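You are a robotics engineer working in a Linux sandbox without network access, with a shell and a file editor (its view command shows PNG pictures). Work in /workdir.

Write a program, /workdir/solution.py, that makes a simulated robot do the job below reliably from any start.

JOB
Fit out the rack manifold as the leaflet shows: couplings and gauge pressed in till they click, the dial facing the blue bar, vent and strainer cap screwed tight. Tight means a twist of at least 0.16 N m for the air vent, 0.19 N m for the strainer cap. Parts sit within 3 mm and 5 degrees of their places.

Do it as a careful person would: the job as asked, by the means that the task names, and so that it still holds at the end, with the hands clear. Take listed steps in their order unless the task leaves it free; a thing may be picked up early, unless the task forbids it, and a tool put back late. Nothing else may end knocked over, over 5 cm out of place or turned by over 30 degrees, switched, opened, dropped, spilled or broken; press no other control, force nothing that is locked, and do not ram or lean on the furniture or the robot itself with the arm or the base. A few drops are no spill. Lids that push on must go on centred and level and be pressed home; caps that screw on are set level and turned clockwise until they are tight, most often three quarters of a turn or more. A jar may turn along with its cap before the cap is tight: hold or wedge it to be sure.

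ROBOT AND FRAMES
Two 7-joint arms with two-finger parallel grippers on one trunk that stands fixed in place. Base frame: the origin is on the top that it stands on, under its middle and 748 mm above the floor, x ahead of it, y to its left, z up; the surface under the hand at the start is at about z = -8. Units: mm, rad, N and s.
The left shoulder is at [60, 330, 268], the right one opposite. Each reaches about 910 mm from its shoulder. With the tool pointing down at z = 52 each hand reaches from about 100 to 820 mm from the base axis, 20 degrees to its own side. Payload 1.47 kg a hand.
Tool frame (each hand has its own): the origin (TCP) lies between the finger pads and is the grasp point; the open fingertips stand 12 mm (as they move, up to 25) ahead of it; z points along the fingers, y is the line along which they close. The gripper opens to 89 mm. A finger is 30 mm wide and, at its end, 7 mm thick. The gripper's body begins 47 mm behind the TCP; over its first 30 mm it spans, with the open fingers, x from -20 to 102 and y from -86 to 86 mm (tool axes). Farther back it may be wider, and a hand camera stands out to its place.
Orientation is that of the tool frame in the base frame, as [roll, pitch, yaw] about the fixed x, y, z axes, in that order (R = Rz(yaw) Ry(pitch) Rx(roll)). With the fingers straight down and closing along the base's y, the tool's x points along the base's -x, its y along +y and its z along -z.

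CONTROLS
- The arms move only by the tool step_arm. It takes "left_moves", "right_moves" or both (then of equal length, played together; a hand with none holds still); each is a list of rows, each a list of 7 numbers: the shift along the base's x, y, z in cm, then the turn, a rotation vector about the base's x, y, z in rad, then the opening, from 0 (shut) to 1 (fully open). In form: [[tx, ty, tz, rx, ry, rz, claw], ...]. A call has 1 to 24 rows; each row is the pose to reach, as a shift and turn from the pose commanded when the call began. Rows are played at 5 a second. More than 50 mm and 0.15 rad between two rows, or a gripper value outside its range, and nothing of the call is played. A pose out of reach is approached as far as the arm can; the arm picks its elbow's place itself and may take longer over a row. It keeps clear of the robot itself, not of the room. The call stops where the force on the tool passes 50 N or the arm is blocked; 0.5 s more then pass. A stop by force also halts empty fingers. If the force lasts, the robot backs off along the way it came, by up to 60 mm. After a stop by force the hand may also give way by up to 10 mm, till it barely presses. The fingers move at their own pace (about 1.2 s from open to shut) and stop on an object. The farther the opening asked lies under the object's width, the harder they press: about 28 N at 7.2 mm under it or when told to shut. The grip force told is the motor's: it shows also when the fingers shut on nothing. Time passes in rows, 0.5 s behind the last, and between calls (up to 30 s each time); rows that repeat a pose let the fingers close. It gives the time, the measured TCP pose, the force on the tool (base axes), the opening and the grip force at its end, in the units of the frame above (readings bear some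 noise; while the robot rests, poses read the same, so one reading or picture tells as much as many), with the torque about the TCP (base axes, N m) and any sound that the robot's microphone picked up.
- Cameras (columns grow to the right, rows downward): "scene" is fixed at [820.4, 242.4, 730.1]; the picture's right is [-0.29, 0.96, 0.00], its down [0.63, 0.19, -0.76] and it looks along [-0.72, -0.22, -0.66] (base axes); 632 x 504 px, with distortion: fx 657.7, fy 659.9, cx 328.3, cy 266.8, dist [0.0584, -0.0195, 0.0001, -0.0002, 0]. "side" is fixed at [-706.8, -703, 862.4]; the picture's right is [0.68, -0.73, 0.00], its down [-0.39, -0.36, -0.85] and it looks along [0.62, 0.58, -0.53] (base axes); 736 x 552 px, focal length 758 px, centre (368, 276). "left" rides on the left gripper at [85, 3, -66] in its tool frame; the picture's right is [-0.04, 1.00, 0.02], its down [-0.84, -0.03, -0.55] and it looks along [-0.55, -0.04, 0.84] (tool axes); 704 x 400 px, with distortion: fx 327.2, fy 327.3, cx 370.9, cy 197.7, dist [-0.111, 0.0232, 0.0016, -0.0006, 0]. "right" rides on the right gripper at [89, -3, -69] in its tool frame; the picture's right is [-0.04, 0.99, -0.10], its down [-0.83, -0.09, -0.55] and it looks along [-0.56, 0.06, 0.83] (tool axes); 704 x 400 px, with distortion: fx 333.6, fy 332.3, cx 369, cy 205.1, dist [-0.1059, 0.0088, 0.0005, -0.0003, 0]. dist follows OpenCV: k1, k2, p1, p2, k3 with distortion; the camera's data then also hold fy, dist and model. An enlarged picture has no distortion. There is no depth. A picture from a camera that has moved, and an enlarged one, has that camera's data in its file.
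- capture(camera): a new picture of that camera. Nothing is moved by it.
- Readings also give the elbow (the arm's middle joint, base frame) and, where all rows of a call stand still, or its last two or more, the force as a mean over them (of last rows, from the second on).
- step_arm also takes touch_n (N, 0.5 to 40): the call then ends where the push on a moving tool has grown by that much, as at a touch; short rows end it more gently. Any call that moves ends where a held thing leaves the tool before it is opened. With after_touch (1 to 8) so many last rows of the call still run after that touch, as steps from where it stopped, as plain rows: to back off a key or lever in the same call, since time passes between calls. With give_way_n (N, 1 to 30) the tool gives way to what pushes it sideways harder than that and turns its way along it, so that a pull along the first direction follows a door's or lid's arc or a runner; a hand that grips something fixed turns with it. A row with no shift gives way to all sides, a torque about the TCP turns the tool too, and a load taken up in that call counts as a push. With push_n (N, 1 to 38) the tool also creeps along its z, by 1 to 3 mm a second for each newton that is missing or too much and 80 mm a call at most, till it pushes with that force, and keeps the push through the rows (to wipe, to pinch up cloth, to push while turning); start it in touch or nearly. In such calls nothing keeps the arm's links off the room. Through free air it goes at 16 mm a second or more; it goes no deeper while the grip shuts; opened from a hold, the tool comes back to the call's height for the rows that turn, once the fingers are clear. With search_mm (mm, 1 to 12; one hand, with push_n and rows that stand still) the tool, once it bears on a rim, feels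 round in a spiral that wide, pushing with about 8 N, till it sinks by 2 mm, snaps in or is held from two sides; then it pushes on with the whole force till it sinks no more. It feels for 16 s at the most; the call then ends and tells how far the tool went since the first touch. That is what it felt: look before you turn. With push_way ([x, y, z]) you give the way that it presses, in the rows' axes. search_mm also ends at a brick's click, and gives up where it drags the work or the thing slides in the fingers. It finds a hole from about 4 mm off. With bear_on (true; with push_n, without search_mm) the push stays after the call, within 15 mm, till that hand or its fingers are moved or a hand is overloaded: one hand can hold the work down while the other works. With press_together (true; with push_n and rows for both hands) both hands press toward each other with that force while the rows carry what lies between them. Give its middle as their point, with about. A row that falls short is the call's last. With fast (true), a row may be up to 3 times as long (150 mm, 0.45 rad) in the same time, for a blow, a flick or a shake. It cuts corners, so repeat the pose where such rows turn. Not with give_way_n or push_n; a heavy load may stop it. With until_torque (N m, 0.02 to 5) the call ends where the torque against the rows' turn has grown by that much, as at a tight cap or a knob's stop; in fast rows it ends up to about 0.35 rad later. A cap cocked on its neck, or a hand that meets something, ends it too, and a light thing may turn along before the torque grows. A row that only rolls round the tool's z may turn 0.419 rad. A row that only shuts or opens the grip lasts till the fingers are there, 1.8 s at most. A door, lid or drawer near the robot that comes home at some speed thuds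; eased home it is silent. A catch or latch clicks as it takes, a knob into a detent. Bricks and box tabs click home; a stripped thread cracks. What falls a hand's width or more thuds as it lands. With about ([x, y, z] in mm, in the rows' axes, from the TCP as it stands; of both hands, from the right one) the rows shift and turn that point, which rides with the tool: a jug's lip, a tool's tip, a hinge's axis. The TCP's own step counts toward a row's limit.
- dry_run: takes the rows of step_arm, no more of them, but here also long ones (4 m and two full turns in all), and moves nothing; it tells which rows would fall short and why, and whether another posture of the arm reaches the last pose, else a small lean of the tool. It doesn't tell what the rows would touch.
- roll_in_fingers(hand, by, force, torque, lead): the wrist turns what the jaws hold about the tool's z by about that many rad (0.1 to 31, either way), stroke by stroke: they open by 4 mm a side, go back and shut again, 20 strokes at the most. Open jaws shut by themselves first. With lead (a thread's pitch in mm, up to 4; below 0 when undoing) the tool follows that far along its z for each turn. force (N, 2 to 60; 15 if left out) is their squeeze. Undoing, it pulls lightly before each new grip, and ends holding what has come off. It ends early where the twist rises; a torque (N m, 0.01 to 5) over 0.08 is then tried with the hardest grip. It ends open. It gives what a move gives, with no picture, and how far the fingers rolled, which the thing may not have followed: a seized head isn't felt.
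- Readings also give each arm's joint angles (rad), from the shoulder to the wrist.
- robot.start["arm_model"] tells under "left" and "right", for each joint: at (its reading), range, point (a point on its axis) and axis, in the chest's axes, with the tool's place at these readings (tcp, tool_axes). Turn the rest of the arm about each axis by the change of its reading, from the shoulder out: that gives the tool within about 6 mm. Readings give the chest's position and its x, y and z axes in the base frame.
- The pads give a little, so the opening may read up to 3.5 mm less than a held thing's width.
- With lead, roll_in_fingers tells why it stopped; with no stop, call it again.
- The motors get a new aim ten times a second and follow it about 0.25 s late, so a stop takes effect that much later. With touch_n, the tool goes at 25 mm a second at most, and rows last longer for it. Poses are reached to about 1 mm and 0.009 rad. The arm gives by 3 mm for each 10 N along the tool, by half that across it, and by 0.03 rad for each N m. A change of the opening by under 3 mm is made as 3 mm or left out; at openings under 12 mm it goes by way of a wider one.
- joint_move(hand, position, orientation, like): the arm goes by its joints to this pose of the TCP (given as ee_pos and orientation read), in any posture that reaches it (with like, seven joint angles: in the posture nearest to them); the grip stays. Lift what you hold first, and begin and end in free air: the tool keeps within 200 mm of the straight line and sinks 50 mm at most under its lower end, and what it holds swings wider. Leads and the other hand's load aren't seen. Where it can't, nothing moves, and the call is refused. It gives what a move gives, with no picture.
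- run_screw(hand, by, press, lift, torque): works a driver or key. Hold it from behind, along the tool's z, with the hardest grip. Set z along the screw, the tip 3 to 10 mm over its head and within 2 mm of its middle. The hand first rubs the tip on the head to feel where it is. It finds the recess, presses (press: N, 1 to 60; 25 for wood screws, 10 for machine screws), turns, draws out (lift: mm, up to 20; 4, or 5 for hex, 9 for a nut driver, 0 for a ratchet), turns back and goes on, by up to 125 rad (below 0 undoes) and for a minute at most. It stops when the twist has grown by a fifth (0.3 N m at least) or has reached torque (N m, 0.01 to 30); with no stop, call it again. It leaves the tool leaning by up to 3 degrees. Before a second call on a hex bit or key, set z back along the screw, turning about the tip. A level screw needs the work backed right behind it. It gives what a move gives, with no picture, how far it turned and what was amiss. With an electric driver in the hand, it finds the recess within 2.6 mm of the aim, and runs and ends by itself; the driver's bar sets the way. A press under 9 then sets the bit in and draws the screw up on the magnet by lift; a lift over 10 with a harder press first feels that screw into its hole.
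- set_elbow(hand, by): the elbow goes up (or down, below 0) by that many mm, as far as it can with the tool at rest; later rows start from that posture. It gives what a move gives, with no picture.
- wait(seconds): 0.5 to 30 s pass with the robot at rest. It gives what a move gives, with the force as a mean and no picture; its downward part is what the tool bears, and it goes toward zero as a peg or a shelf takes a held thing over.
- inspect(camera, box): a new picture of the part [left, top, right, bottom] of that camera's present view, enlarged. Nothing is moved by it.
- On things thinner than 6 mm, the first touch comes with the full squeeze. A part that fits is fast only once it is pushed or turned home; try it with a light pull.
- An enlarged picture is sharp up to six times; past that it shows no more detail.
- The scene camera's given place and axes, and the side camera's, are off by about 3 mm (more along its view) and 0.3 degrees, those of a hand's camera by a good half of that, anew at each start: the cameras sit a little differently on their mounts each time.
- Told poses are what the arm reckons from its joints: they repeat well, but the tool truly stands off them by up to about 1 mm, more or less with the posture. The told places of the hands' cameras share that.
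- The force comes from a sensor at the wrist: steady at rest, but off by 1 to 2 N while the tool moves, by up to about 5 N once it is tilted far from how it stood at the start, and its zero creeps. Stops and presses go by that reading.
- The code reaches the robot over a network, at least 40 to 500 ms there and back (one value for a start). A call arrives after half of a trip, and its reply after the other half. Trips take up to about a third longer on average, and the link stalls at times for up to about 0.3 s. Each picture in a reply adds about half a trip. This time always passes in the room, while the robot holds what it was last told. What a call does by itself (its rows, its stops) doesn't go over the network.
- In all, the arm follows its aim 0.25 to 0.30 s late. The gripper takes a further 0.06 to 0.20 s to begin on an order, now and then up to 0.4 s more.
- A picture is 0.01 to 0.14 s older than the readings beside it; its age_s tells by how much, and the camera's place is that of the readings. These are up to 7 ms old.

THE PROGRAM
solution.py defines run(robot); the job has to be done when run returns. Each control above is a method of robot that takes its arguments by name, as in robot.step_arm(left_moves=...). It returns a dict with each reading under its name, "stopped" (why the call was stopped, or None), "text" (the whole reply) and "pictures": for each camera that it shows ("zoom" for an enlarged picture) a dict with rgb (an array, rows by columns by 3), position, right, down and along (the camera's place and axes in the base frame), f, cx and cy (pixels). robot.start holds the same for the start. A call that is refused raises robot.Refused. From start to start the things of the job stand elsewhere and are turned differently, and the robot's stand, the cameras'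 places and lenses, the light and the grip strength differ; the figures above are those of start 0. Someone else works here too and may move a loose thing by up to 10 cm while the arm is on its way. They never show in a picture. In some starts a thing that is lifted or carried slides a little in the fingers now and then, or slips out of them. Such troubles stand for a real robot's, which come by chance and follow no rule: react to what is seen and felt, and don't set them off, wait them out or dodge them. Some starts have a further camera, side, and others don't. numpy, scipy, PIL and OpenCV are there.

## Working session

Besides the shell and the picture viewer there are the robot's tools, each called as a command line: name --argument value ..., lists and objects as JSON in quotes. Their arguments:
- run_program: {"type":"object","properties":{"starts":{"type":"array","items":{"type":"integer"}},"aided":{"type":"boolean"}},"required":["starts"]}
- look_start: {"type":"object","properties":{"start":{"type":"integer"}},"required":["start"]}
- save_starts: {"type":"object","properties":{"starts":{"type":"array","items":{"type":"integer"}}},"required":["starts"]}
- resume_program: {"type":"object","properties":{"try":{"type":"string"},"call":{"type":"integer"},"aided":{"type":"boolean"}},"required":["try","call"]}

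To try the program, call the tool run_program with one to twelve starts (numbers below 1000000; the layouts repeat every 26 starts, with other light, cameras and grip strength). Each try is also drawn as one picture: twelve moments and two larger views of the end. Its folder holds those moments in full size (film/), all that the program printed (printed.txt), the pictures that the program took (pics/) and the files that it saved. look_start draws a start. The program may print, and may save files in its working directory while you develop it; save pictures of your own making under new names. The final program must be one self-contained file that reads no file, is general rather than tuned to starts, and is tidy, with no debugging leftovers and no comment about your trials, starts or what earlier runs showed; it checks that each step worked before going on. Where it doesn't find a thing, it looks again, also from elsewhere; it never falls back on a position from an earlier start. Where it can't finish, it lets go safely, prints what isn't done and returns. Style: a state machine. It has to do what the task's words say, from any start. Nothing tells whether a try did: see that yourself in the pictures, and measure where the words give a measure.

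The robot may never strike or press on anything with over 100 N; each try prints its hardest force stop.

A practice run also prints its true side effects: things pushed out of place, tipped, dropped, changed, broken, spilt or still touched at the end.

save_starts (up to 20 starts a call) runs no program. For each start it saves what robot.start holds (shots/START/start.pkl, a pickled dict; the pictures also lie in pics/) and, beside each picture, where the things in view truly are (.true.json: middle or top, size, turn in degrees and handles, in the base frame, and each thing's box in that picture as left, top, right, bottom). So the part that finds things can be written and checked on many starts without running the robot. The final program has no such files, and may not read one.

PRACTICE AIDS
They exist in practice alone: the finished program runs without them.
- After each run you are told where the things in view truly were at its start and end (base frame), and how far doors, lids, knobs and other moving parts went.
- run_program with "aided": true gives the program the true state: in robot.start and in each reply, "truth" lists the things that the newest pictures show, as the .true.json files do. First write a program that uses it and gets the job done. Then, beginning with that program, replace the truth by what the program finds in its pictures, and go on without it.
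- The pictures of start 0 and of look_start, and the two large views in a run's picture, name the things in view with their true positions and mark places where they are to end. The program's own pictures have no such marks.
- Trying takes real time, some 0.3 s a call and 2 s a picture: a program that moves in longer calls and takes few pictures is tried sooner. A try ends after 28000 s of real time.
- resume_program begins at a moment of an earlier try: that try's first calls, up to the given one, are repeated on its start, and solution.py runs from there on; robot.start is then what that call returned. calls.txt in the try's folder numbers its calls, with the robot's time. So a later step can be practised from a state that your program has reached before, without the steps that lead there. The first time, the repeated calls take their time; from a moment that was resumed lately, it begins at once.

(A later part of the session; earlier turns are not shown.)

```bash
cd /workdir && cat src/40_rig.py src/50_plan.py
```

```text
# ----------------------------------------------------------------------------
# The robot's controls
# ----------------------------------------------------------------------------
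TOUCH = 3.0  # N


class Setback(Exception):
    """A step did not work as it should."""


class Refusal(Setback):
    """The robot did not take a call."""


def rows_through(start, goals, step=30.0, swing=0.12):
    """Poses, at most `step` mm and `swing` rad apart, that lead straight from goal to goal."""
    poses = []
    for goal in goals:
        shift, spin = (goal - start)[:3, 3], turn_between(start, goal)
        count = max(1, int(np.ceil(max(norm(shift) / step, norm(spin) / swing))))
        poses += [shifted(turned(start, spin * k / count), shift * k / count) for k in range(1, count + 1)]
        start = goal
    return poses


class Rig:
    """Sends the calls and keeps the latest readings and the commanded poses."""

    def __init__(self, robot):
        self.robot = robot
        self.readings = dict(robot.start)
        chest_axes = Rotation.from_matrix(np.array(self.readings["chest axes"]).T).as_matrix()
        chest = pose_of(chest_axes, self.readings["chest position"])
        self.arms = {hand: Arm(self.readings["arm_model"][hand], chest) for hand in HANDS}
        self.aim = {hand: self.pose(hand) for hand in HANDS}
        self.jaws = {hand: self.opening(hand) for hand in HANDS}
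        self.lenses = dict(self.readings["pictures"])
        for camera in HANDS + ("scene",):
            if camera not in self.lenses:
                self.lenses[camera] = robot.capture(camera=camera)["pictures"][camera]
        self.corrections = {camera: np.eye(4) for camera in self.lenses}
        self.bench_tones = {camera: USUAL_BENCH_TONES for camera in self.lenses}
        self.mounts = {hand: inverse(self.pose(hand)) @ View(self.lenses[hand], hand, np.eye(4)).told
                       for hand in HANDS}
        self.clicked = False

    def pose(self, hand):
        axes = Rotation.from_euler("xyz", self.readings[hand + "_orientation"]).as_matrix()
        return pose_of(axes, self.readings[hand + "_ee_pos"])

    def height(self, hand):
        return self.readings[hand + "_ee_pos"][2]

    def joints(self, hand):
        return np.array(self.readings[hand + "_joint angles"])

    def opening(self, hand):
        return self.readings[hand + "_width"]

    def force(self, hand):
        return np.array(self.readings[hand + "_force"])

    def torque(self, hand):
        return np.array(self.readings[hand + "_ft_torque"])

    def balls(self, hand):
        """Balls (x, y, z, radius) that cover an arm and its hand as they stand."""
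        arm = self.arms[hand]
        centres, radii = arm.link_balls(*arm.chain(self.joints(hand)[None])[:2])
        tool = np.vstack([palm_balls(self.mounts[hand]), finger_balls(self.opening(hand))])
        return np.vstack([np.c_[centres[0], radii], np.c_[carry(self.pose(hand), tool[:, :3]), tool[:, 3]]])

    def call(self, control, **arguments):
        try:
            reply = getattr(self.robot, control)(**arguments)
        except self.robot.Refused as refusal:
            raise Refusal(f"{control} was refused: {refusal}") from None
        self.readings.update(reply)
        self.clicked |= any(word in str(reply.get("heard")) for word in ("snap", "click"))
        DBG.call(self, control, arguments, reply)  #DBG
        return reply

    def follow(self, hand, poses, **options):
        """Moves through the poses, one a row. Tells whether the move was stopped on its way."""
        claw = float(np.clip(self.jaws[hand] / FULL_OPENING, 0, 1))
        for first in range(0, len(poses), 24):
            start, part = self.aim[hand], poses[first:first + 24]
            rows = [[*((pose - start)[:3, 3] / 10).tolist(), *turn_between(start, pose).tolist(), claw]
                    for pose in part]
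            reply = self.call("step_arm", **{hand + "_moves": rows}, **options)
            short = any("out of reach" in key for key in reply)
            self.aim[hand] = self.pose(hand) if reply["stopped"] or short else part[-1]
            if reply["stopped"]:
                return True
            if short and norm((self.pose(hand) - part[-1])[:3, 3]) > 2:
                raise Setback(f"the {hand} arm fell short of its pose")
        return False

    def glide(self, hand, goal, step=30.0, swing=0.12, rest=0, **options):
        """Moves straight to a pose. Tells whether the move was stopped on its way."""
        return self.follow(hand, rows_through(self.aim[hand], [goal], step, swing) + [goal] * rest, **options)

    def move(self, hand, goal, step=30.0, rest=0):
        """Moves straight to a pose through free air."""
        if self.glide(hand, goal, step, rest=rest):
            raise Setback(f"the {hand} arm was stopped on its way")

    def rise(self, hand, by, step=30.0):
        self.move(hand, shifted(self.aim[hand], by * UP), step)

    def lower(self, hand, goal, offset, step):
        """Feels its way to an offset from a pose, making up for what the arm misses its aim by. True at a touch."""
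        pose = self.pose(hand)
        aim = shifted(turned(self.aim[hand], turn_between(pose, goal)), (goal - pose)[:3, 3] + offset)
        return self.glide(hand, aim, step, rest=1, touch_n=TOUCH)

    def set_jaws(self, hand, opening):
        self.jaws[hand] = float(np.clip(opening, 0, FULL_OPENING))
        self.follow(hand, [self.aim[hand]] * 3)

    def swing(self, hand, joints, goal):
        """Moves by the joints to a pose, in the posture nearest to the given one."""
        reply = self.call("joint_move", hand=hand, position=goal[:3, 3].tolist(), orientation=roll_pitch_yaw(goal),
                          like=joints.tolist())
        self.aim[hand] = self.pose(hand) if reply["stopped"] else goal
        if reply["stopped"]:
            raise Setback(f"the {hand} arm was stopped: {reply['stopped']}")

    def bear(self, hand, push, zero, contact):
        """Shifts the aim so that the tool bears straight down on `contact` with `push` N and no side force."""
        missing = push * UP - (self.force(hand) - zero)
        lever = (contact - self.pose(hand)[:3, 3]) / 1000
        change = -self.arms[hand].compliance(self.joints(hand)) @ np.r_[missing, np.cross(lever, missing)]
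        return self.glide(hand, shifted(turned(self.aim[hand], change[3:]), change[:3]), step=2.5, rest=2)

    def search(self, hand, reach, push):
        """Feels round for a hole under what the hand holds. Gives what the robot tells of it."""
        row = [0.0] * 6 + [self.jaws[hand] / FULL_OPENING]
        reply = self.call("step_arm", **{hand + "_moves": [row] * 4}, search_mm=reach, push_n=push, push_way=[0, 0, -1])
        self.aim[hand] = self.pose(hand)
        return reply["stopped"] or ""

    def view_of(self, picture, camera):
        view = View(picture, camera, self.corrections[camera])
        view.robot_balls = np.vstack([self.balls(hand) for hand in HANDS])
        view.bench_tones = self.bench_tones[camera]
        return view

    def look(self, camera):
        view = self.view_of(self.call("capture", camera=camera)["pictures"][camera], camera)
        DBG.view(view)  #DBG
        return view

    def blind_view(self, camera):
        """The camera's present geometry, without a new picture."""
        view = self.view_of(self.lenses[camera], camera)
        if camera in HANDS:
            view.pose = self.pose(camera) @ self.mounts[camera] @ self.corrections[camera]
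        return view

    def zoom(self, camera, points, border):
        """An enlarged picture that shows the points and `border` mm around them."""
        whole, points = self.blind_view(camera), np.atleast_2d(points)
        pixels = whole.project(points)
        spare = (border * whole.focal[0] / np.maximum(whole.depth(points), 20))[:, None]
        low = np.clip((pixels - spare).min(0), 0, whole.size - 16)
        high = np.clip((pixels + spare).max(0) + 1, low + 16, whole.size)
        box = [int(value) for value in (*low, *high)]
        view = self.view_of(self.call("inspect", camera=camera, box=box)["pictures"]["zoom"], camera)
        DBG.view(view)  #DBG
        return view


# ----------------------------------------------------------------------------
# Planning of clear postures and ways
# ----------------------------------------------------------------------------
TRAVEL_GAP = 10.0


class NoWay(Setback):
    """No clear way was found; nothing has moved."""


def ball_gap(centres, radii, other_centres, other_radii):
    squares = ((centres ** 2).sum(-1)[..., :, None] + (other_centres ** 2).sum(-1)[..., None, :]
               - 2 * centres @ np.swapaxes(other_centres, -1, -2))
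    return (np.sqrt(np.maximum(squares, 0)) - radii[:, None] - other_radii).min((-1, -2))


class Planner:
    """Plans for one arm, with its jaws at a given opening and perhaps a load, among given solids."""

    def __init__(self, rig, hand, solids, opening=None, load=None, other_parked=False, leeway=0.0):
        self.rig, self.hand, self.arm, self.solids = rig, hand, rig.arms[hand], solids
        opening = max(rig.opening(hand), rig.jaws[hand]) if opening is None else opening
        palm = palm_balls(rig.mounts[hand]) + [0, 0, 0, 3]
        load = np.empty((0, 4)) if load is None else load
        self.tool = np.vstack([palm, finger_balls(opening), load])
        fingers = [(0, side * (opening / 2 + out), tip_reach(opening) - back, 20)
                   for side in (-1, 1) for out, back in ((4, 12), (30, 65))]
        self.rough_tool = np.vstack([palm[8:], fingers, load])
        # The robot lets a hand a few mm at most into these balls around the columns of its arms.
        columns = np.array([(*arm.shoulder[:2], *ball) for arm in rig.arms.values() for ball in ((66, 89), (164, 78))])
        self.columns = columns[:, :3], columns[:, 3] - leeway
        self.hand_balls = self.tool[:len(self.tool) - len(load)]
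        partner = rig.arms[other(hand)]
        posture = park_posture(partner) if other_parked else rig.joints(other(hand))
        points, directions, tool = partner.chain(posture[None])
        centres, radii = partner.link_balls(points, directions)
        self.partner = (np.vstack([centres[0], carry(tool[0], [[20, 0, -110], [0, 0, -30]])]), np.r_[radii, 100, 90])

    @staticmethod
    def placed(poses, balls):
        return balls[:, :3] @ np.swapaxes(poses[:, :3, :3], 1, 2) + poses[:, None, :3, 3]

    def tool_gap(self, poses, enough=20.0):
        """Gap between the hand alone and the room, for each pose."""
        return clearance(self.solids, self.placed(poses, self.tool), self.tool[:, 3], enough)

    def column_gap(self, poses):
        return ball_gap(self.placed(poses, self.hand_balls), self.hand_balls[:, 3], *self.columns)

    def gap(self, joints):
        """Gap between the whole arm and everything else, for each posture."""
        points, directions, poses = self.arm.chain(joints)
        links, link_radii = self.arm.link_balls(points, directions)
        outer = np.concatenate([links[:, 11:], self.placed(poses, self.rough_tool)], 1)
        radii = np.r_[link_radii[11:], self.rough_tool[:, 3]]
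        own = np.min([self.column_gap(poses), ball_gap(links[:, 11:], link_radii[11:], *self.columns),
                      ball_gap(outer[:, 2:], radii[2:], links[:, :6], link_radii[:6]) - 18,
                      ball_gap(outer[:, 8:], radii[8:], links[:, 9:12], link_radii[9:12]) - 10,
                      ball_gap(outer, radii, *self.partner) - 18,
                      ball_gap(links[:, 5:11], link_radii[5:11], *self.partner) - 18], 0)
        room = np.minimum(self.tool_gap(poses), clearance(self.solids, links[:, 5:], link_radii[5:] + 10, 20.0))
        return np.where(own > 0, room, np.minimum(room, own))

    def trace(self, joints, ways):
        """Follows ways (one a row, each a series of poses) from postures.

        Gives the postures at their ends and the least gap on each; below 0 where the arm cannot follow.
        """
        joints, least = joints.copy(), np.full(len(joints), np.inf)
        for k in range(ways.shape[1]):
            rows = np.flatnonzero(least > 0)
            if not len(rows):
                break
            found, reached = self.arm.solve(ways[rows, k], joints[rows])
            smooth = reached & (self.arm.room(found) > JOINT_MARGIN) & (np.abs(found - joints[rows]).max(1) < 0.7)
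            joints[rows] = found
            least[rows] = np.minimum(least[rows], np.where(smooth, self.gap(found), -1))
        return joints, least

    def reach(self, poses, lifts=None):
        """Clear postures for the poses; with `lifts`, those from which the hand comes straight down these shifts.

        Gives the index of the pose, the posture and a cost, one entry a posture.
        """
        poses = np.asarray(poses).reshape(-1, 4, 4)
        nothing = np.empty(0, int), np.empty((0, 7)), np.empty(0)
        clear = np.flatnonzero(self.tool_gap(poses, 1.0) > 0) if len(poses) else []
        if not len(clear):
            return nothing
        index, joints = self.arm.postures(poses[clear])
        if not len(index):
            return nothing
        gap = self.gap(joints)
        index, joints, gap = clear[index[gap > 0]], joints[gap > 0], gap[gap > 0]
        cost = self.arm.strain(joints) + 2 * ramp(gap, 6, 0)
        if lifts is not None and len(index):
            ways = np.repeat(poses[index, None], 4, 1)
            ways[:, :, :3, 3] += lifts[index, None] * np.array([[0.15], [0.4], [0.7], [1]])
            joints, least = self.trace(joints, ways)
            index, joints, cost = index[least > 0], joints[least > 0], cost[least > 0]
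        if not len(index):
            return nothing
        free = self.gap(joints) > 0.5 * TRAVEL_GAP
        return index[free], joints[free], np.maximum(cost, self.arm.strain(joints))[free]

    def effort(self, joints):
        """A cost for the way from the present posture."""
        return 0.12 * norm((joints - self.rig.joints(self.hand)) * [1, 1, 1, 1, 0.8, 0.8, 0.5])

    def raised(self, joints):
        """Postures with the tool ever higher above where `joints` has it."""
        pose, found = self.arm.chain(joints[None])[2][0], [joints]
        for height in (50, 120, 200, 280):
            posture, reached = self.arm.solve(shifted(pose, height * UP)[None], found[-1][None])
            if not reached[0]:
                break
            found.append(posture[0])
        return found[1:]

    def way(self, goal):
        """Postures that lead from the present one to `goal`, joined by straight lines in joint space."""
        start = self.rig.joints(self.hand)
        ends = np.array([start, goal])
        end_gaps = self.gap(ends)
        if end_gaps[1] < -3:
            raise NoWay(f"no room for the {self.hand} arm")
        upright = []
        for place, joints in zip(self.arm.chain(ends)[2][:, :3, 3], ends):
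            swing = self.arm.sense * heading(place - self.arm.shoulder)
            upright += [[swing, -0.25, 0, 1.75, roll, 1.55, joints[6]] for roll in (0, joints[4])]
        nodes = np.array([start, goal, *self.raised(start), *self.raised(goal), *upright])
        chance = np.random.default_rng(0)
        checked = {}
        for extra in (0, 40, 80, 120):
            share = chance.random((extra, 1))
            strewn = (nodes[chance.integers(len(nodes), size=extra)] * share
                      + nodes[chance.integers(len(nodes), size=extra)] * (1 - share) + chance.normal(0, 0.3, (extra, 7)))
            fresh = strewn if extra else nodes[2:]
            fresh = fresh[(self.arm.room(fresh) > JOINT_MARGIN) & (self.gap(fresh) > TRAVEL_GAP)]
            nodes = np.vstack([nodes if extra else ends, fresh])
            route = self.shortest_clear_route(nodes, end_gaps, checked)
            if route:
                return list(nodes[route[1:]])
        raise NoWay(f"no clear way for the {self.hand} arm")

    def shortest_clear_route(self, nodes, end_gaps, checked):
        """The shortest route from node 0 to node 1; an edge is checked only once a route would use it."""
        lengths = norm((nodes[:, None] - nodes) * [1, 1, 1, 1, 0.6, 0.6, 0.3]) + 0.4
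        for _ in range(150):
            for (a, b), clear in checked.items():
                if not clear:
                    lengths[a, b] = lengths[b, a] = np.inf
            before = dijkstra(lengths, indices=0, return_predecessors=True)[1]
            if before[1] < 0:
                return None
            route = [1]
            while route[0]:
                route.insert(0, int(before[route[0]]))
            for a, b in zip(route, route[1:]):
                if (a, b) not in checked:
                    span = np.abs(nodes[b] - nodes[a]).max()
                    share = np.linspace(0, 1, int(span / 0.03) + 2)
                    need = np.full(len(share), TRAVEL_GAP)
                    for node, distance in ((a, share * span), (b, (1 - share) * span)):
                        if node < 2:
                            need = np.minimum(need, end_gaps[node] - 1 + 15 * distance)
                    checked[a, b] = (self.gap(nodes[a] + share[:, None] * (nodes[b] - nodes[a])) >= need).all()
                if not checked[a, b]:
                    break
            else:
                return route
        return None

    def legs(self, start, goal):
        """Cuts a line in joint space into legs on which the tool keeps near a straight line."""
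        share = np.linspace(0, 1, 13)[:, None]
        places = self.arm.chain(start + share * (goal - start))[2][:, :3, 3]
        bow = norm(places - (places[0] + share * (places[-1] - places[0]))).max()
        dip = places[[0, -1], 2].min() - places[:, 2].min()
        if bow < 150 and dip < 35 and np.abs(goal - start).max() < 2.4:
            return [goal]
        middle = (start + goal) / 2
        return self.legs(start, middle) + self.legs(middle, goal)

    def steer(self, goal, pose):
        """Leads the tool row by row along the line to a posture, leaving the elbow to the robot."""
        start = self.rig.joints(self.hand)
        share = np.linspace(0, 1, int(np.abs(goal - start).sum() / 0.1) + 2)[1:, None]
        poses = list(self.arm.chain(start + share * (goal - start))[2])
        if self.rig.follow(self.hand, rows_through(self.rig.aim[self.hand], poses[:-1] + [pose])):
            raise Setback(f"the {self.hand} arm was stopped on its way")

    def travel(self, goal, pose=None):
        """Brings the arm to the posture `goal` (and the tool exactly to `pose`) on a clear way."""
        for _ in range(5):
            stops = [self.rig.joints(self.hand)] + self.way(goal)
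            legs = [leg for a, b in zip(stops, stops[1:]) for leg in self.legs(a, b)]
            ends = list(self.arm.chain(np.array(legs))[2])
            ends[-1] = ends[-1] if pose is None else pose
            for leg, end in zip(legs, ends):
                try:
                    self.rig.swing(self.hand, leg, end)
                except Refusal:
                    DBG.log("refused", leg.round(2), __import__("sys").exc_info()[1])  #DBG
                    self.steer(leg, end)
                if leg is legs[-1]:
                    return
                if np.abs(self.rig.joints(self.hand) - leg).max() > 0.35:
                    DBG.log("posture off", (self.rig.joints(self.hand) - leg).round(2), leg.round(2))  #DBG
                    break
        raise Setback(f"the {self.hand} arm does not take the planned posture")


def park_posture(arm):
    """High up and turned outward, so that the arm and the bulge of its shoulder are away from the work."""
    return np.array([arm.sense * (2.2 if arm.shoulder[1] > 0 else -2.8), -0.25, 0, 1.4, 0, 1.9, 0])
```

```bash
cd /workdir && cat src/60_manifold.py src/70_room.py src/80_survey.py
```

```text
# ----------------------------------------------------------------------------
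# The manifold
# ----------------------------------------------------------------------------
# Its frame lies on the bench: x runs along the bars toward the gauge's end, y toward the red bar.
# Each port: the middle and the radius of its mouth, at scale 1.
PORTS = {
    "red 1": (-100, 30, 60.5, 6.7), "red 2": (-50, 30, 60.5, 6.7), "red 3": (0, 30, 60.5, 6.7),
    "blue 1": (-100, -30, 60.5, 6.7), "blue 2": (-50, -30, 60.5, 6.7), "blue 3": (0, -30, 60.5, 6.7),
    "vent": (136, -30, 60.5, 6.1), "gauge": (104.3, 30, 60.5, 6.7), "well": (68, -30, 81.2, 13.0),
}


class Manifold:
    def __init__(self, x, y, z, yaw, scale):
        self.numbers = np.array([x, y, z, yaw, scale], float)
        self.pose, self.scale = pose_of(turn(yaw * UP), [x, y, z]), scale

    def at(self, points):
        return carry(self.pose, np.asarray(points, float) * self.scale)

    def mouth(self, port):
        return self.at(PORTS["well" if port in ("strainer", "cap") else port][:3])

    def coloured_solids(self):
        """The bars with their end caps, straps, feet and bosses, and the two holders that belong to it."""
        boxes = []
        for colour, v in (("red", 30), ("blue", -30)):
            boxes += [((-127, v - 18, 38), (163, v + 18, 44), "grey"), ((-127, v - 18, 0), (163, v + 18, 38), colour),
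                      ((-138, v - 19, 0), (-127, v + 19, 45), colour), ((163, v - 19, 0), (174, v + 19, 45), colour)]
        for u in (-76, 34):
            boxes += [((u - 5, -50, 0), (u + 5, 50, 46), "grey"), ((u - 11, -71, 0), (u + 11, 71, 9), "dark")]
        solids = [(Box(self.pose, *np.multiply(corners, self.scale)), colour) for *corners, colour in boxes]
        for name, (u, v, top, _) in PORTS.items():
            radius = self.scale * (17 if name == "well" else 12.5)
            solids.append((Drum(self.at([u, v, 30]), self.at([u, v, top]), radius), "grey"))
        for middle, half in (((-280, -19.5, 0), (73, 46, 16)), ((304, 30, 0), (60, 23, 16))):
            half = np.multiply(half, self.scale)
            solids.append((Box(self.pose, middle - half, middle + half), "dark"))
        return solids


def dark_spots(view, height):
    """Places on a level plane where the picture shows a small dark hole in a bright rim."""
    pitch = 1.25
    corners = view.on_level(view.size * [[0, 0], [1, 0], [0, 1], [1, 1]], height)[:, :2]
    low, high = (np.clip(bound, [-100, -850], [1050, 850]) for bound in (corners.min(0), corners.max(0)))
    if (high - low).min() < 100:
        return np.empty((0, 2))
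    places = lattice(low, high, pitch, height)
    grey = np.log(view.flat(view.grey, places, 255) + 25)
    rim = cv2.morphologyEx(grey, cv2.MORPH_CLOSE, disc(7))
    _, _, stats, centres = cv2.connectedComponentsWithStats(((rim - grey > 0.7) & (rim > 4.7)).astype(np.uint8))
    width, length, area = stats[:, 2:].T * [[pitch], [pitch], [pitch ** 2]]
    good = (np.minimum(width, length) > 7) & (np.maximum(width, length) < 19) & (area > 0.58 * width * length)
    return low + centres[good, ::-1] * pitch


def find_manifold(view, bench):
    """The manifold whose pattern of ports and end caps fits the picture best, and how well it does."""
    height = bench + PORTS["vent"][2]
    spots = dark_spots(view, height) @ [1, 1j]
    model = np.array([complex(u, v) for name, (u, v, _, _) in PORTS.items() if name != "well"])
    a, b = np.nonzero(~np.eye(len(spots), dtype=bool))
    warm, cool, _ = view.tones()
    red, blue = ramp(warm - np.maximum(cool, 0), 0.4, 0.7), ramp(cool, 0.2, 0.4) * ramp(cool - warm, 0.3, 0.6)
    best, best_score = None, 0.0
    for first, second in ((0, 5), (2, 3), (1, 7), (4, 6)):
        factor = (spots[b] - spots[a]) / (model[second] - model[first])
        fits = np.abs(np.abs(factor) - 1.03) < 0.14
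        for origin, stretch in zip((spots[a] - factor * model[first])[fits], factor[fits]):
            misses = np.abs((origin + stretch * model)[:, None] - spots).min(1)
            if (misses < 5).sum() < 5:
                continue
            guess = Manifold(origin.real, origin.imag, height - PORTS["vent"][2] * abs(stretch),
                             np.angle(stretch), abs(stretch))
            score = ramp(misses, 7, 3).sum()
            for shown, v in ((red, 30), (blue, -30)):
                for u in (-134, 171):
                    cap = guess.at([(u + du, v + dv, 45) for du in (-3, 0, 3) for dv in (-8, 8)])
                    score += sample(shown, view.project(cap)).max()
            if score > best_score:
                best, best_score = guess, score
    return best, best_score


def fit_circle(points):
    """Centre, radius and spread of a circle through level points; strays count little."""
    weights = np.ones(len(points))
    for _ in range(5):
        terms = np.c_[2 * points, np.ones(len(points))] * weights[:, None]
        *centre, rest = np.linalg.lstsq(terms, (points ** 2).sum(1) * weights, rcond=None)[0]
        radius = np.sqrt(max(rest + np.dot(centre, centre), 0))
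        misses = np.abs(norm(points - centre) - radius)
        weights = 1 / (1 + (misses / (0.1 + 2 * np.median(misses))) ** 2)
    return np.array(centre), radius, np.percentile(misses, 80)


def see_mouth(view, manifold, port):
    """Where the picture shows the middle of an empty port's mouth, on the mouth's level; or None."""
    centre, radius = manifold.mouth(port), PORTS[port][3] * manifold.scale
    ways = np.array([level(angle) for angle in around(36)])
    steps = np.linspace(0, radius + 7, 60)
    if not view.shows(centre + ways * (radius + 2), 2).all() or unit(view.eye - centre)[2] < 0.6:
        return None
    for _ in range(3):
        rays = sample(view.grey, view.project(centre + ways[:, None] * steps[:, None]))
        dark, bright = np.percentile(rays[:, steps < radius], 25), np.median(rays.max(1))
        edge = dark + 0.3 * (bright - dark)
        first = (rays > edge).argmax(1)
        rows = np.flatnonzero(first)
        if bright < 1.8 * dark + 20 or len(rows) < 27:
            return None
        before, after = rays[rows, first[rows] - 1], rays[rows, first[rows]]
        reach = steps[1] * (first[rows] - (after - edge) / (after - before))
        shift, found, spread = fit_circle(ways[rows, :2] * reach[:, None])
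        centre = centre + [*shift, 0]
    grain = view.depth(centre) / view.focal[0]
    good = abs(found - radius) < 0.8 + 0.8 * grain and spread < 0.2 + 0.25 * grain
    DBG.note("mouth", port=port, r=found / manifold.scale, spread=spread, grain=grain, good=good)  #DBG
    return centre if good and norm(centre - manifold.mouth(port)) < 7 else None


def correction_of(numbers):
    return pose_of(turn(numbers[3:]), numbers[:3])


def adjust(manifold, views, glimpses):
    """Fits the manifold and the true seat of each camera to the mouths that the pictures show.

    `glimpses` holds, for some views, the manifold as that view alone suggests it.
    Corrects the views; gives the manifold and the correction of each camera.
    """
    cameras = sorted({view.camera for view in views})
    doubt = np.array([[1.2, 1.2, 1.8, 0.003, 0.003, 0.003]]) * [[1 if camera in HANDS else 2] for camera in cameras]
    corrections = {}
    for _ in range(2):
        sights = []
        for view in views:
            seen = {port: see_mouth(view, glimpses.get(view, manifold), port) for port in PORTS}
            seen = {port: place for port, place in seen.items() if place is not None}
            if len(seen) >= 3:
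                sights.append((view, np.array([PORTS[port][:3] for port in seen]),
                               unit(carry(inverse(view.pose), list(seen.values())))))

        def misfit(numbers):
            guess, seats = Manifold(*numbers[:5]), numbers[5:].reshape(-1, 6)
            rows = [seats.ravel(), (numbers[:5] - manifold.numbers) / [20, 20, 20, 0.1, 0.1]]
            for view, mouths, rays in sights:
                k = cameras.index(view.camera)
                local = carry(inverse(view.told @ correction_of(seats[k] * doubt[k])), guess.at(mouths))
                miss = local - rays * norm(local)[:, None]
                noise = 0.12 + 0.25 * local[:, 2].mean() / view.focal[0]
                rows += [(miss - miss.mean(0)).ravel() / noise, miss.mean(0) / (0.15 + 0.001 * norm(local).mean())]
                view.miss = miss @ view.told[:3, :3].T; view.mouths = mouths  #DBG
            return np.concatenate(rows)

        start = np.r_[manifold.numbers, np.zeros(doubt.size)]
        numbers = least_squares(misfit, start, loss="soft_l1", f_scale=1.5, x_scale="jac", max_nfev=15).x
        manifold, glimpses = Manifold(*numbers[:5]), {}
        corrections = dict(zip(cameras, map(correction_of, numbers[5:].reshape(-1, 6) * doubt)))
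        for view in views:
            view.pose = view.told @ corrections[view.camera]
    return manifold, corrections
# ----------------------------------------------------------------------------
# What is known of the room
# ----------------------------------------------------------------------------
MAP_PITCH = 4.0
TALLEST_THING = 295.0
TALLEST_STRAY = 150.0


class Room:
    """The bench with the manifold, the parts and whatever else stands on it."""

    def __init__(self, rig):
        self.stand = stand_solids(rig.arms.values())
        self.plates = foot_plates(rig.arms.values())
        self.bench = -7.0
        self.manifold = None
        self.leaflet = []
        self.loose = []
        self.carried = []
        self.in_ports = {}
        self.cells = lattice([-400, -1100], [1100, 1100], MAP_PITCH, self.bench)
        self.bare = np.zeros(self.cells.shape[:2], bool)
        self.unknown = [Box(np.eye(4), [260, -2000, -50], [2000, 2000, TALLEST_THING]),
                        Box(np.eye(4), [-2000, -2000, -50], [2000, 2000, TALLEST_STRAY])]

    def set_manifold(self, manifold):
        self.manifold = manifold
        self.cells[..., 2] = self.bench = manifold.pose[2, 3]

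    def coloured_fixtures(self):
        return ([(solid, "any") for solid in self.stand + self.leaflet]
                + (self.manifold.coloured_solids() if self.manifold else []))

    def fixtures(self):
        return [solid for solid, _ in self.coloured_fixtures()]

    def cover(self, view, without=None):
        fitted = [item for part in self.in_ports.values() if part is not without for item in part.coloured_solids(2)]
        return Cover(view, self.coloured_fixtures() + fitted + [(plate, "dark") for plate in self.plates], self.bench)

    def things(self, without=None):
        """All that stands on the bench."""
        parts = [part for part in (*self.loose, *self.in_ports.values()) if part is not without]
        return self.fixtures() + self.unknown + [solid for part in parts for solid in part.solids(1.0)]

    def solids(self, without=None):
        """All that a hand has to keep clear of."""
        return self.things(without) + [Box(np.eye(4), [-2000, -2000, -500], [2000, 2000, self.bench])]

    def map_bench(self, view, cover):
        """Marks where a picture shows the bare bench."""
        bright = view.tones()[2] > view.bench_tones[2] - 0.8
        shown = (view.colours["bench"] > 200) & bright & np.isinf(cover.depth)
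        self.bare |= view.flat(cv2.erode(shown.astype(np.uint8), disc(1)), self.cells) > 0

    def is_bare(self, places):
        return sample(self.bare * 1.0, (places - self.cells[0, 0])[..., 1::-1] / MAP_PITCH) > 0.5

    def find_leaflet(self):
        """The leaflet leans back from the longest straight edge that ends the bare bench behind the red bar."""
        grid = lattice([-600, 60], [600, 420], MAP_PITCH, 0)
        edges = []
        for angle in np.arange(-0.4, 0.4, 0.02):
            frame = turned(self.manifold.pose, angle * UP)
            bare = self.is_bare(carry(frame, grid))
            blocked = ndimage.uniform_filter1d(bare * 1.0, 25, axis=1, origin=-12) < 0.1
            counts = (bare[:, :-27] & ~bare[:, 2:-25] & blocked[:, 2:-25]).sum(0)
            column = int(counts.argmax())
            edges.append((counts[column], frame, column, ndimage.binary_closing(~bare[:, column + 4], iterations=2)))
        count, frame, column, covered = max(edges, key=lambda edge: edge[0])
        DBG.log("leaflet", count * MAP_PITCH, grid[0, column, 1])  #DBG
        if count * MAP_PITCH > 200:
            runs = ndimage.label(covered)[0]
            ends = grid[runs == np.bincount(runs)[1:].argmax() + 1, 0, 0][[0, -1]]
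            width = min(np.ptp(ends), 480)
            face = frame @ pose_of(turn(-np.radians(30) * EX), [0, grid[0, column, 1], 0])
            self.leaflet = [Box(face, [ends[0] - 6, -3, -60], [ends[1] + 6, 0.4 * width, 0.74 * width + 10])]

    def footprint(self, solids, spare):
        """The cells that lie under or near the solids."""
        marked = np.zeros(self.bare.shape, np.uint8)
        for solid in solids:
            low, high = ((solid.centre + side * solid.extent - self.cells[0, 0]) / MAP_PITCH for side in (-1, 1))
            window = tuple(slice(max(int(low[k]), 0), max(int(high[k]) + 2, 0)) for k in (0, 1))
            for height in (0, 10, 30, 55, 95):
                marked[window] |= solid.distance(self.cells[window] + height * UP) < MAP_PITCH / 2
        return cv2.dilate(marked, disc(int(spare / MAP_PITCH))) > 0

    def map_unknown(self):
        """Takes all that is neither known nor seen to be bare for an obstacle; the wider, the taller."""
        unknown = (~self.bare & ~self.footprint(self.fixtures() + self.plates, 24)).astype(np.uint8)
        self.unknown = []
        for radius, height in ((2, 60), (7, TALLEST_STRAY if self.leaflet else TALLEST_THING)):
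            marked = cv2.morphologyEx(unknown, cv2.MORPH_OPEN, disc(radius)) > 0
            self.unknown.append(Heap(marked, self.cells[0, 0], MAP_PITCH, self.bench + height))

    def seated(self, port, angle=0.0):
        """A part as it stands in its port before it is fastened."""
        kind, scale = STEPS[port], self.manifold.scale
        return Part(kind, scale, pose_of(turn(angle * UP), self.manifold.mouth(port) - kind.entry * scale * UP))

    def forget(self, part):
        self.loose, self.carried = ([known for known in parts if known is not part] for parts in (self.loose, self.carried))
        self.in_ports = {port: known for port, known in self.in_ports.items() if known is not part}

    def lacking(self, kind):
        """How many parts of a kind are not accounted for."""
        known = [*self.loose, *self.in_ports.values(), *self.carried]
        return list(STEPS.values()).count(kind) - sum(part.kind is kind for part in known)

    def note_parts(self, sights, wanted=None):
        """Brings the list of loose parts up to date with pictures, each a view and its cover.

        Gives the parts that they show. Parts of the kind `wanted` are looked for even if none is lacking.
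        """
        fixtures = self.fixtures()
        matches = {part: support(part, sights)[1] for part in self.loose}
        self.loose = [part for part, match in matches.items() if match is None or match > 0.3]
        kinds = [kind for kind in dict.fromkeys(STEPS.values()) if kind is wanted or self.lacking(kind) > 0]
        candidates = []
        for view, cover in sights:
            guesses = [part for part in self.loose if view.shows(part.centre)]
            guesses += [guess for kind in kinds for guess in spot_parts(view, cover, kind, self.manifold.scale, self.bench)
                        if norm(guess.centre - self.manifold.pose[:3, 3]) < 700]
            for guess in guesses:
                part = confirm_part(view, cover, guess, fixtures)
                gain, match = support(part, sights) if part else (0, 0)
                if gain > 0 and (match is None or match > 0.5):
                    likely = guess in self.loose or part.rest == part.kind.rests[0]
                    candidates.append((gain * (1 if likely else 0.75), part))
        shown = []
        for _, part in sorted(candidates, key=lambda candidate: -candidate[0]):
            sight = (part.centre - sights[0][0].eye)[None]
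            hidden = len(sights) == 1 and any(np.isfinite(solid.hit(sights[0][0].eye, sight)[0])
                                              for better in shown for solid in better.solids())
            if hidden or any(part.collides_with(better) for better in shown):
                continue
            same = [known for known in self.loose if known not in shown and (
                norm(known.centre - part.centre) < 32 if known.kind is part.kind else known.collides_with(part))]
            if same or self.lacking(part.kind) > 0:
                known = min(same, key=lambda known: norm(known.centre - part.centre), default=part)
                known.kind, known.pose = part.kind, part.pose
                known.marks = part.marks  #DBG
                self.loose += [] if same else [part]
                shown.append(known)
        self.bare |= self.footprint([solid for part in shown for solid in part.solids()], 16)
        return shown

    def take_in(self, views, wanted=None):
        """Learns from pictures of the same moment. Gives the loose parts that they show."""
        sights = [(view, self.cover(view)) for view in views]
        shown = self.note_parts(sights, wanted)
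        for sight in sights:
            self.map_bench(*sight)
        self.map_unknown()
        return shown
# ----------------------------------------------------------------------------
# Looking about
# ----------------------------------------------------------------------------
FEWEST_DIAL_MARKS = 0.04


class Scout:
    """Moves the arms, one at a time, and looks with their cameras."""

    def __init__(self, rig, room):
        self.rig, self.room = rig, room

    def park(self, hand):
        posture = park_posture(self.rig.arms[hand])
        place = self.rig.arms[hand].chain(posture[None])[2][0, :3, 3]
        if norm(self.rig.pose(hand)[:3, 3] - place) > 30:
            Planner(self.rig, hand, self.room.solids()).travel(posture)

    def go(self, hand, posture, pose, load=None, without=None):
        """Brings one hand to a pose, with the other arm out of the way."""
        self.park(other(hand))
        Planner(self.rig, hand, self.room.solids(without), load=load).travel(posture, pose)

    def look_at(self, target, distance, sights, hands=HANDS, rights=None):
        """A picture of a place, taken from the earliest of the directions `sights` that is easy to reach; or None."""
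        rights = [level(angle) for angle in around(8)] if rights is None else rights
        cameras = np.array([pose_of(axes_from(-sight, right), target + distance * unit(sight))
                            for sight in sights for right in rights])
        options = []
        for hand in hands:
            planner = Planner(self.rig, hand, self.room.solids(), other_parked=True)
            poses = cameras @ inverse(self.rig.mounts[hand])
            index, postures, cost = planner.reach(poses)
            cost += planner.effort(postures) + 2 * (index // len(rights)) / len(sights)
            options += [(cost[k], hand, postures[k], poses[index[k]]) for k in np.argsort(cost)[:2]]
        for _, hand, posture, pose in sorted(options, key=lambda option: option[0]):
            try:
                self.go(hand, posture, pose)
            except NoWay:
                continue
            return self.rig.look(hand)
        return None

    def look_down(self, target, distance, hands=HANDS):
        inward = -unit(target * [1, 1, 0])
        return self.look_at(target, distance, [UP + lean * inward for lean in (0, -0.3, 0.3, 0.7)], hands)

    def look_for(self, kind, place):
        """Looks for a lacking part, first around a place and then all over the bench. Tells whether it was found."""
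        room = self.room
        place, lacking = np.r_[place[:2], room.bench], room.lacking(kind)
        looks = [(place, 330, None), (place, 520, None)]
        looks += [(place, 280, angle) for angle in room.manifold.numbers[3] + around(4)]
        looks += [(room.manifold.at([u, v, 0]), 380, None) for v in (-130, 130) for u in (-420, -140, 140, 420)]
        looks += [(np.array([x, y, room.bench]), 520, None) for y in (-600, 0, 600) for x in (550, 100)]
        for target, distance, side in looks if lacking else ():
            if side is None:
                view = self.look_down(target, distance)
            else:
                view = self.look_at(target, distance, [UP + lean * level(side) for lean in (0.6, 0.35)])
            if view and room.take_in([view], kind) and room.lacking(kind) < lacking:
                return True
        return not lacking

    def sees_in_port(self, part, port):
        """Whether a look from above shows a part standing in its port."""
        view = self.look_down(part.centre, 210)
        if not view or (port in PORTS and see_mouth(view, self.room.manifold, port) is not None):
            return False
        DBG.log("IN PORT", patch_for(view, self.room.cover(view), part, 1.0).judge(part))  #DBG
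        return patch_for(view, self.room.cover(view), part, 1.0).judge(part)[1] > 0.4

    def sees_dial_in_front(self, gauge):
        """Whether the dial is on the face that the gauge's x points to, rather than on the other."""
        marks = {}
        for side in (1, -1):
            sights = [turn(aside * UP) @ gauge.pose[:3, 0] * side + rise * UP for rise in (0.8, 1.1, 1.5)
                      for aside in (0, -0.35, 0.35)]
            view = self.look_at(gauge.at(gauge.kind.head[0]), 190, sights)
            if view:
                marks[side] = dial_marks(view, gauge)
                DBG.log("DIAL marks", side, marks[side]); DBG.true_miss(gauge); DBG.note("dial", pose=gauge.pose, side=side)  #DBG
                if marks[side] > 2 * FEWEST_DIAL_MARKS:
                    break
        if not marks:
            raise Setback("no hand gets a look at the dial")
        return marks.get(1, FEWEST_DIAL_MARKS) > marks.get(-1, FEWEST_DIAL_MARKS)

    def first_views(self):
        """Pictures in which the manifold may show: from where the cameras stand, then from all around."""
        yield from (self.rig.look(camera) for camera in self.rig.lenses)
        for angle, radius in ((-0.5, 380), (0.5, 380), (0, 600), (-1.0, 600), (1.0, 600), (-1.6, 600), (1.6, 600)):
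            view = self.look_down(radius * level(angle), 540)
            if view:
                yield view

    def survey(self):
        """Finds the manifold, the leaflet and the parts, and calibrates the cameras on the manifold's ports."""
        rig, room = self.rig, self.room
        views, glimpses, scores = [], {}, {}

        def add(view):
            views.append(view)
            guess, scores[view] = find_manifold(view, room.bench)
            if scores[view] > 7:
                glimpses[view] = guess
            DBG.log("view", view.camera, scores[view], guess and guess.numbers)  #DBG

        def settle():
            best = glimpses[max(glimpses, key=scores.get)]
            agreeing = {view: guess for view, guess in glimpses.items()
                        if norm(guess.mouth("vent") - best.mouth("vent")) < 25}
            manifold, corrections = adjust(room.manifold or best, views, {} if room.manifold else agreeing)
            room.set_manifold(manifold)
            rig.corrections.update(corrections)
            around_it = manifold.at(lattice([-450, -200], [450, 120], 12, 0)).reshape(-1, 3)
            for camera in corrections:
                rig.bench_tones[camera] = bench_tones([view for view in views if view.camera == camera], around_it)
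            for view in views:
                view.bench_tones = rig.bench_tones[view.camera]
            DBG.log("manifold", manifold.numbers * [1, 1, 1, 57.3, 100], {c: k[:3, 3] for c, k in corrections.items()})  #DBG

        for view in self.first_views():
            add(view)
            if len(views) >= len(rig.lenses) and max(scores.values()) > (8.5 if len(glimpses) > 1 else 10.3):
                break
        if not glimpses:
            raise Setback("the manifold was not found")
        rough = glimpses[max(glimpses, key=scores.get)]
        stops = sorted(rough.at([(u, 0, 0) for u in (-370, -125, 125, 370)]), key=lambda stop: stop[1])
        for view in (self.look_down(stop, 540, [HANDS[int(stop[1] < 0)]]) for stop in stops):
            if view:
                add(view)
        settle()
        overviews = [view for view in views if view.camera in HANDS]
        for view in overviews:
            room.map_bench(view, room.cover(view))
        room.find_leaflet()
        room.map_unknown()

        close = []
        for hand in (views[-1].camera, other(views[-1].camera)):
            for angle, u in zip(rough.numbers[3] + around(4) + np.pi / 4, (-30, 70, -30, 70)):
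                out = level(angle)
                view = self.look_at(room.manifold.at([u, 0, 60]), 230, [UP + lean * out for lean in (0.45, 0.2, 0)],
                                    [hand], [np.cross(out, UP)])
                close += [view] if view else []
        views += close
        settle()
        room.take_in(overviews + close)
```

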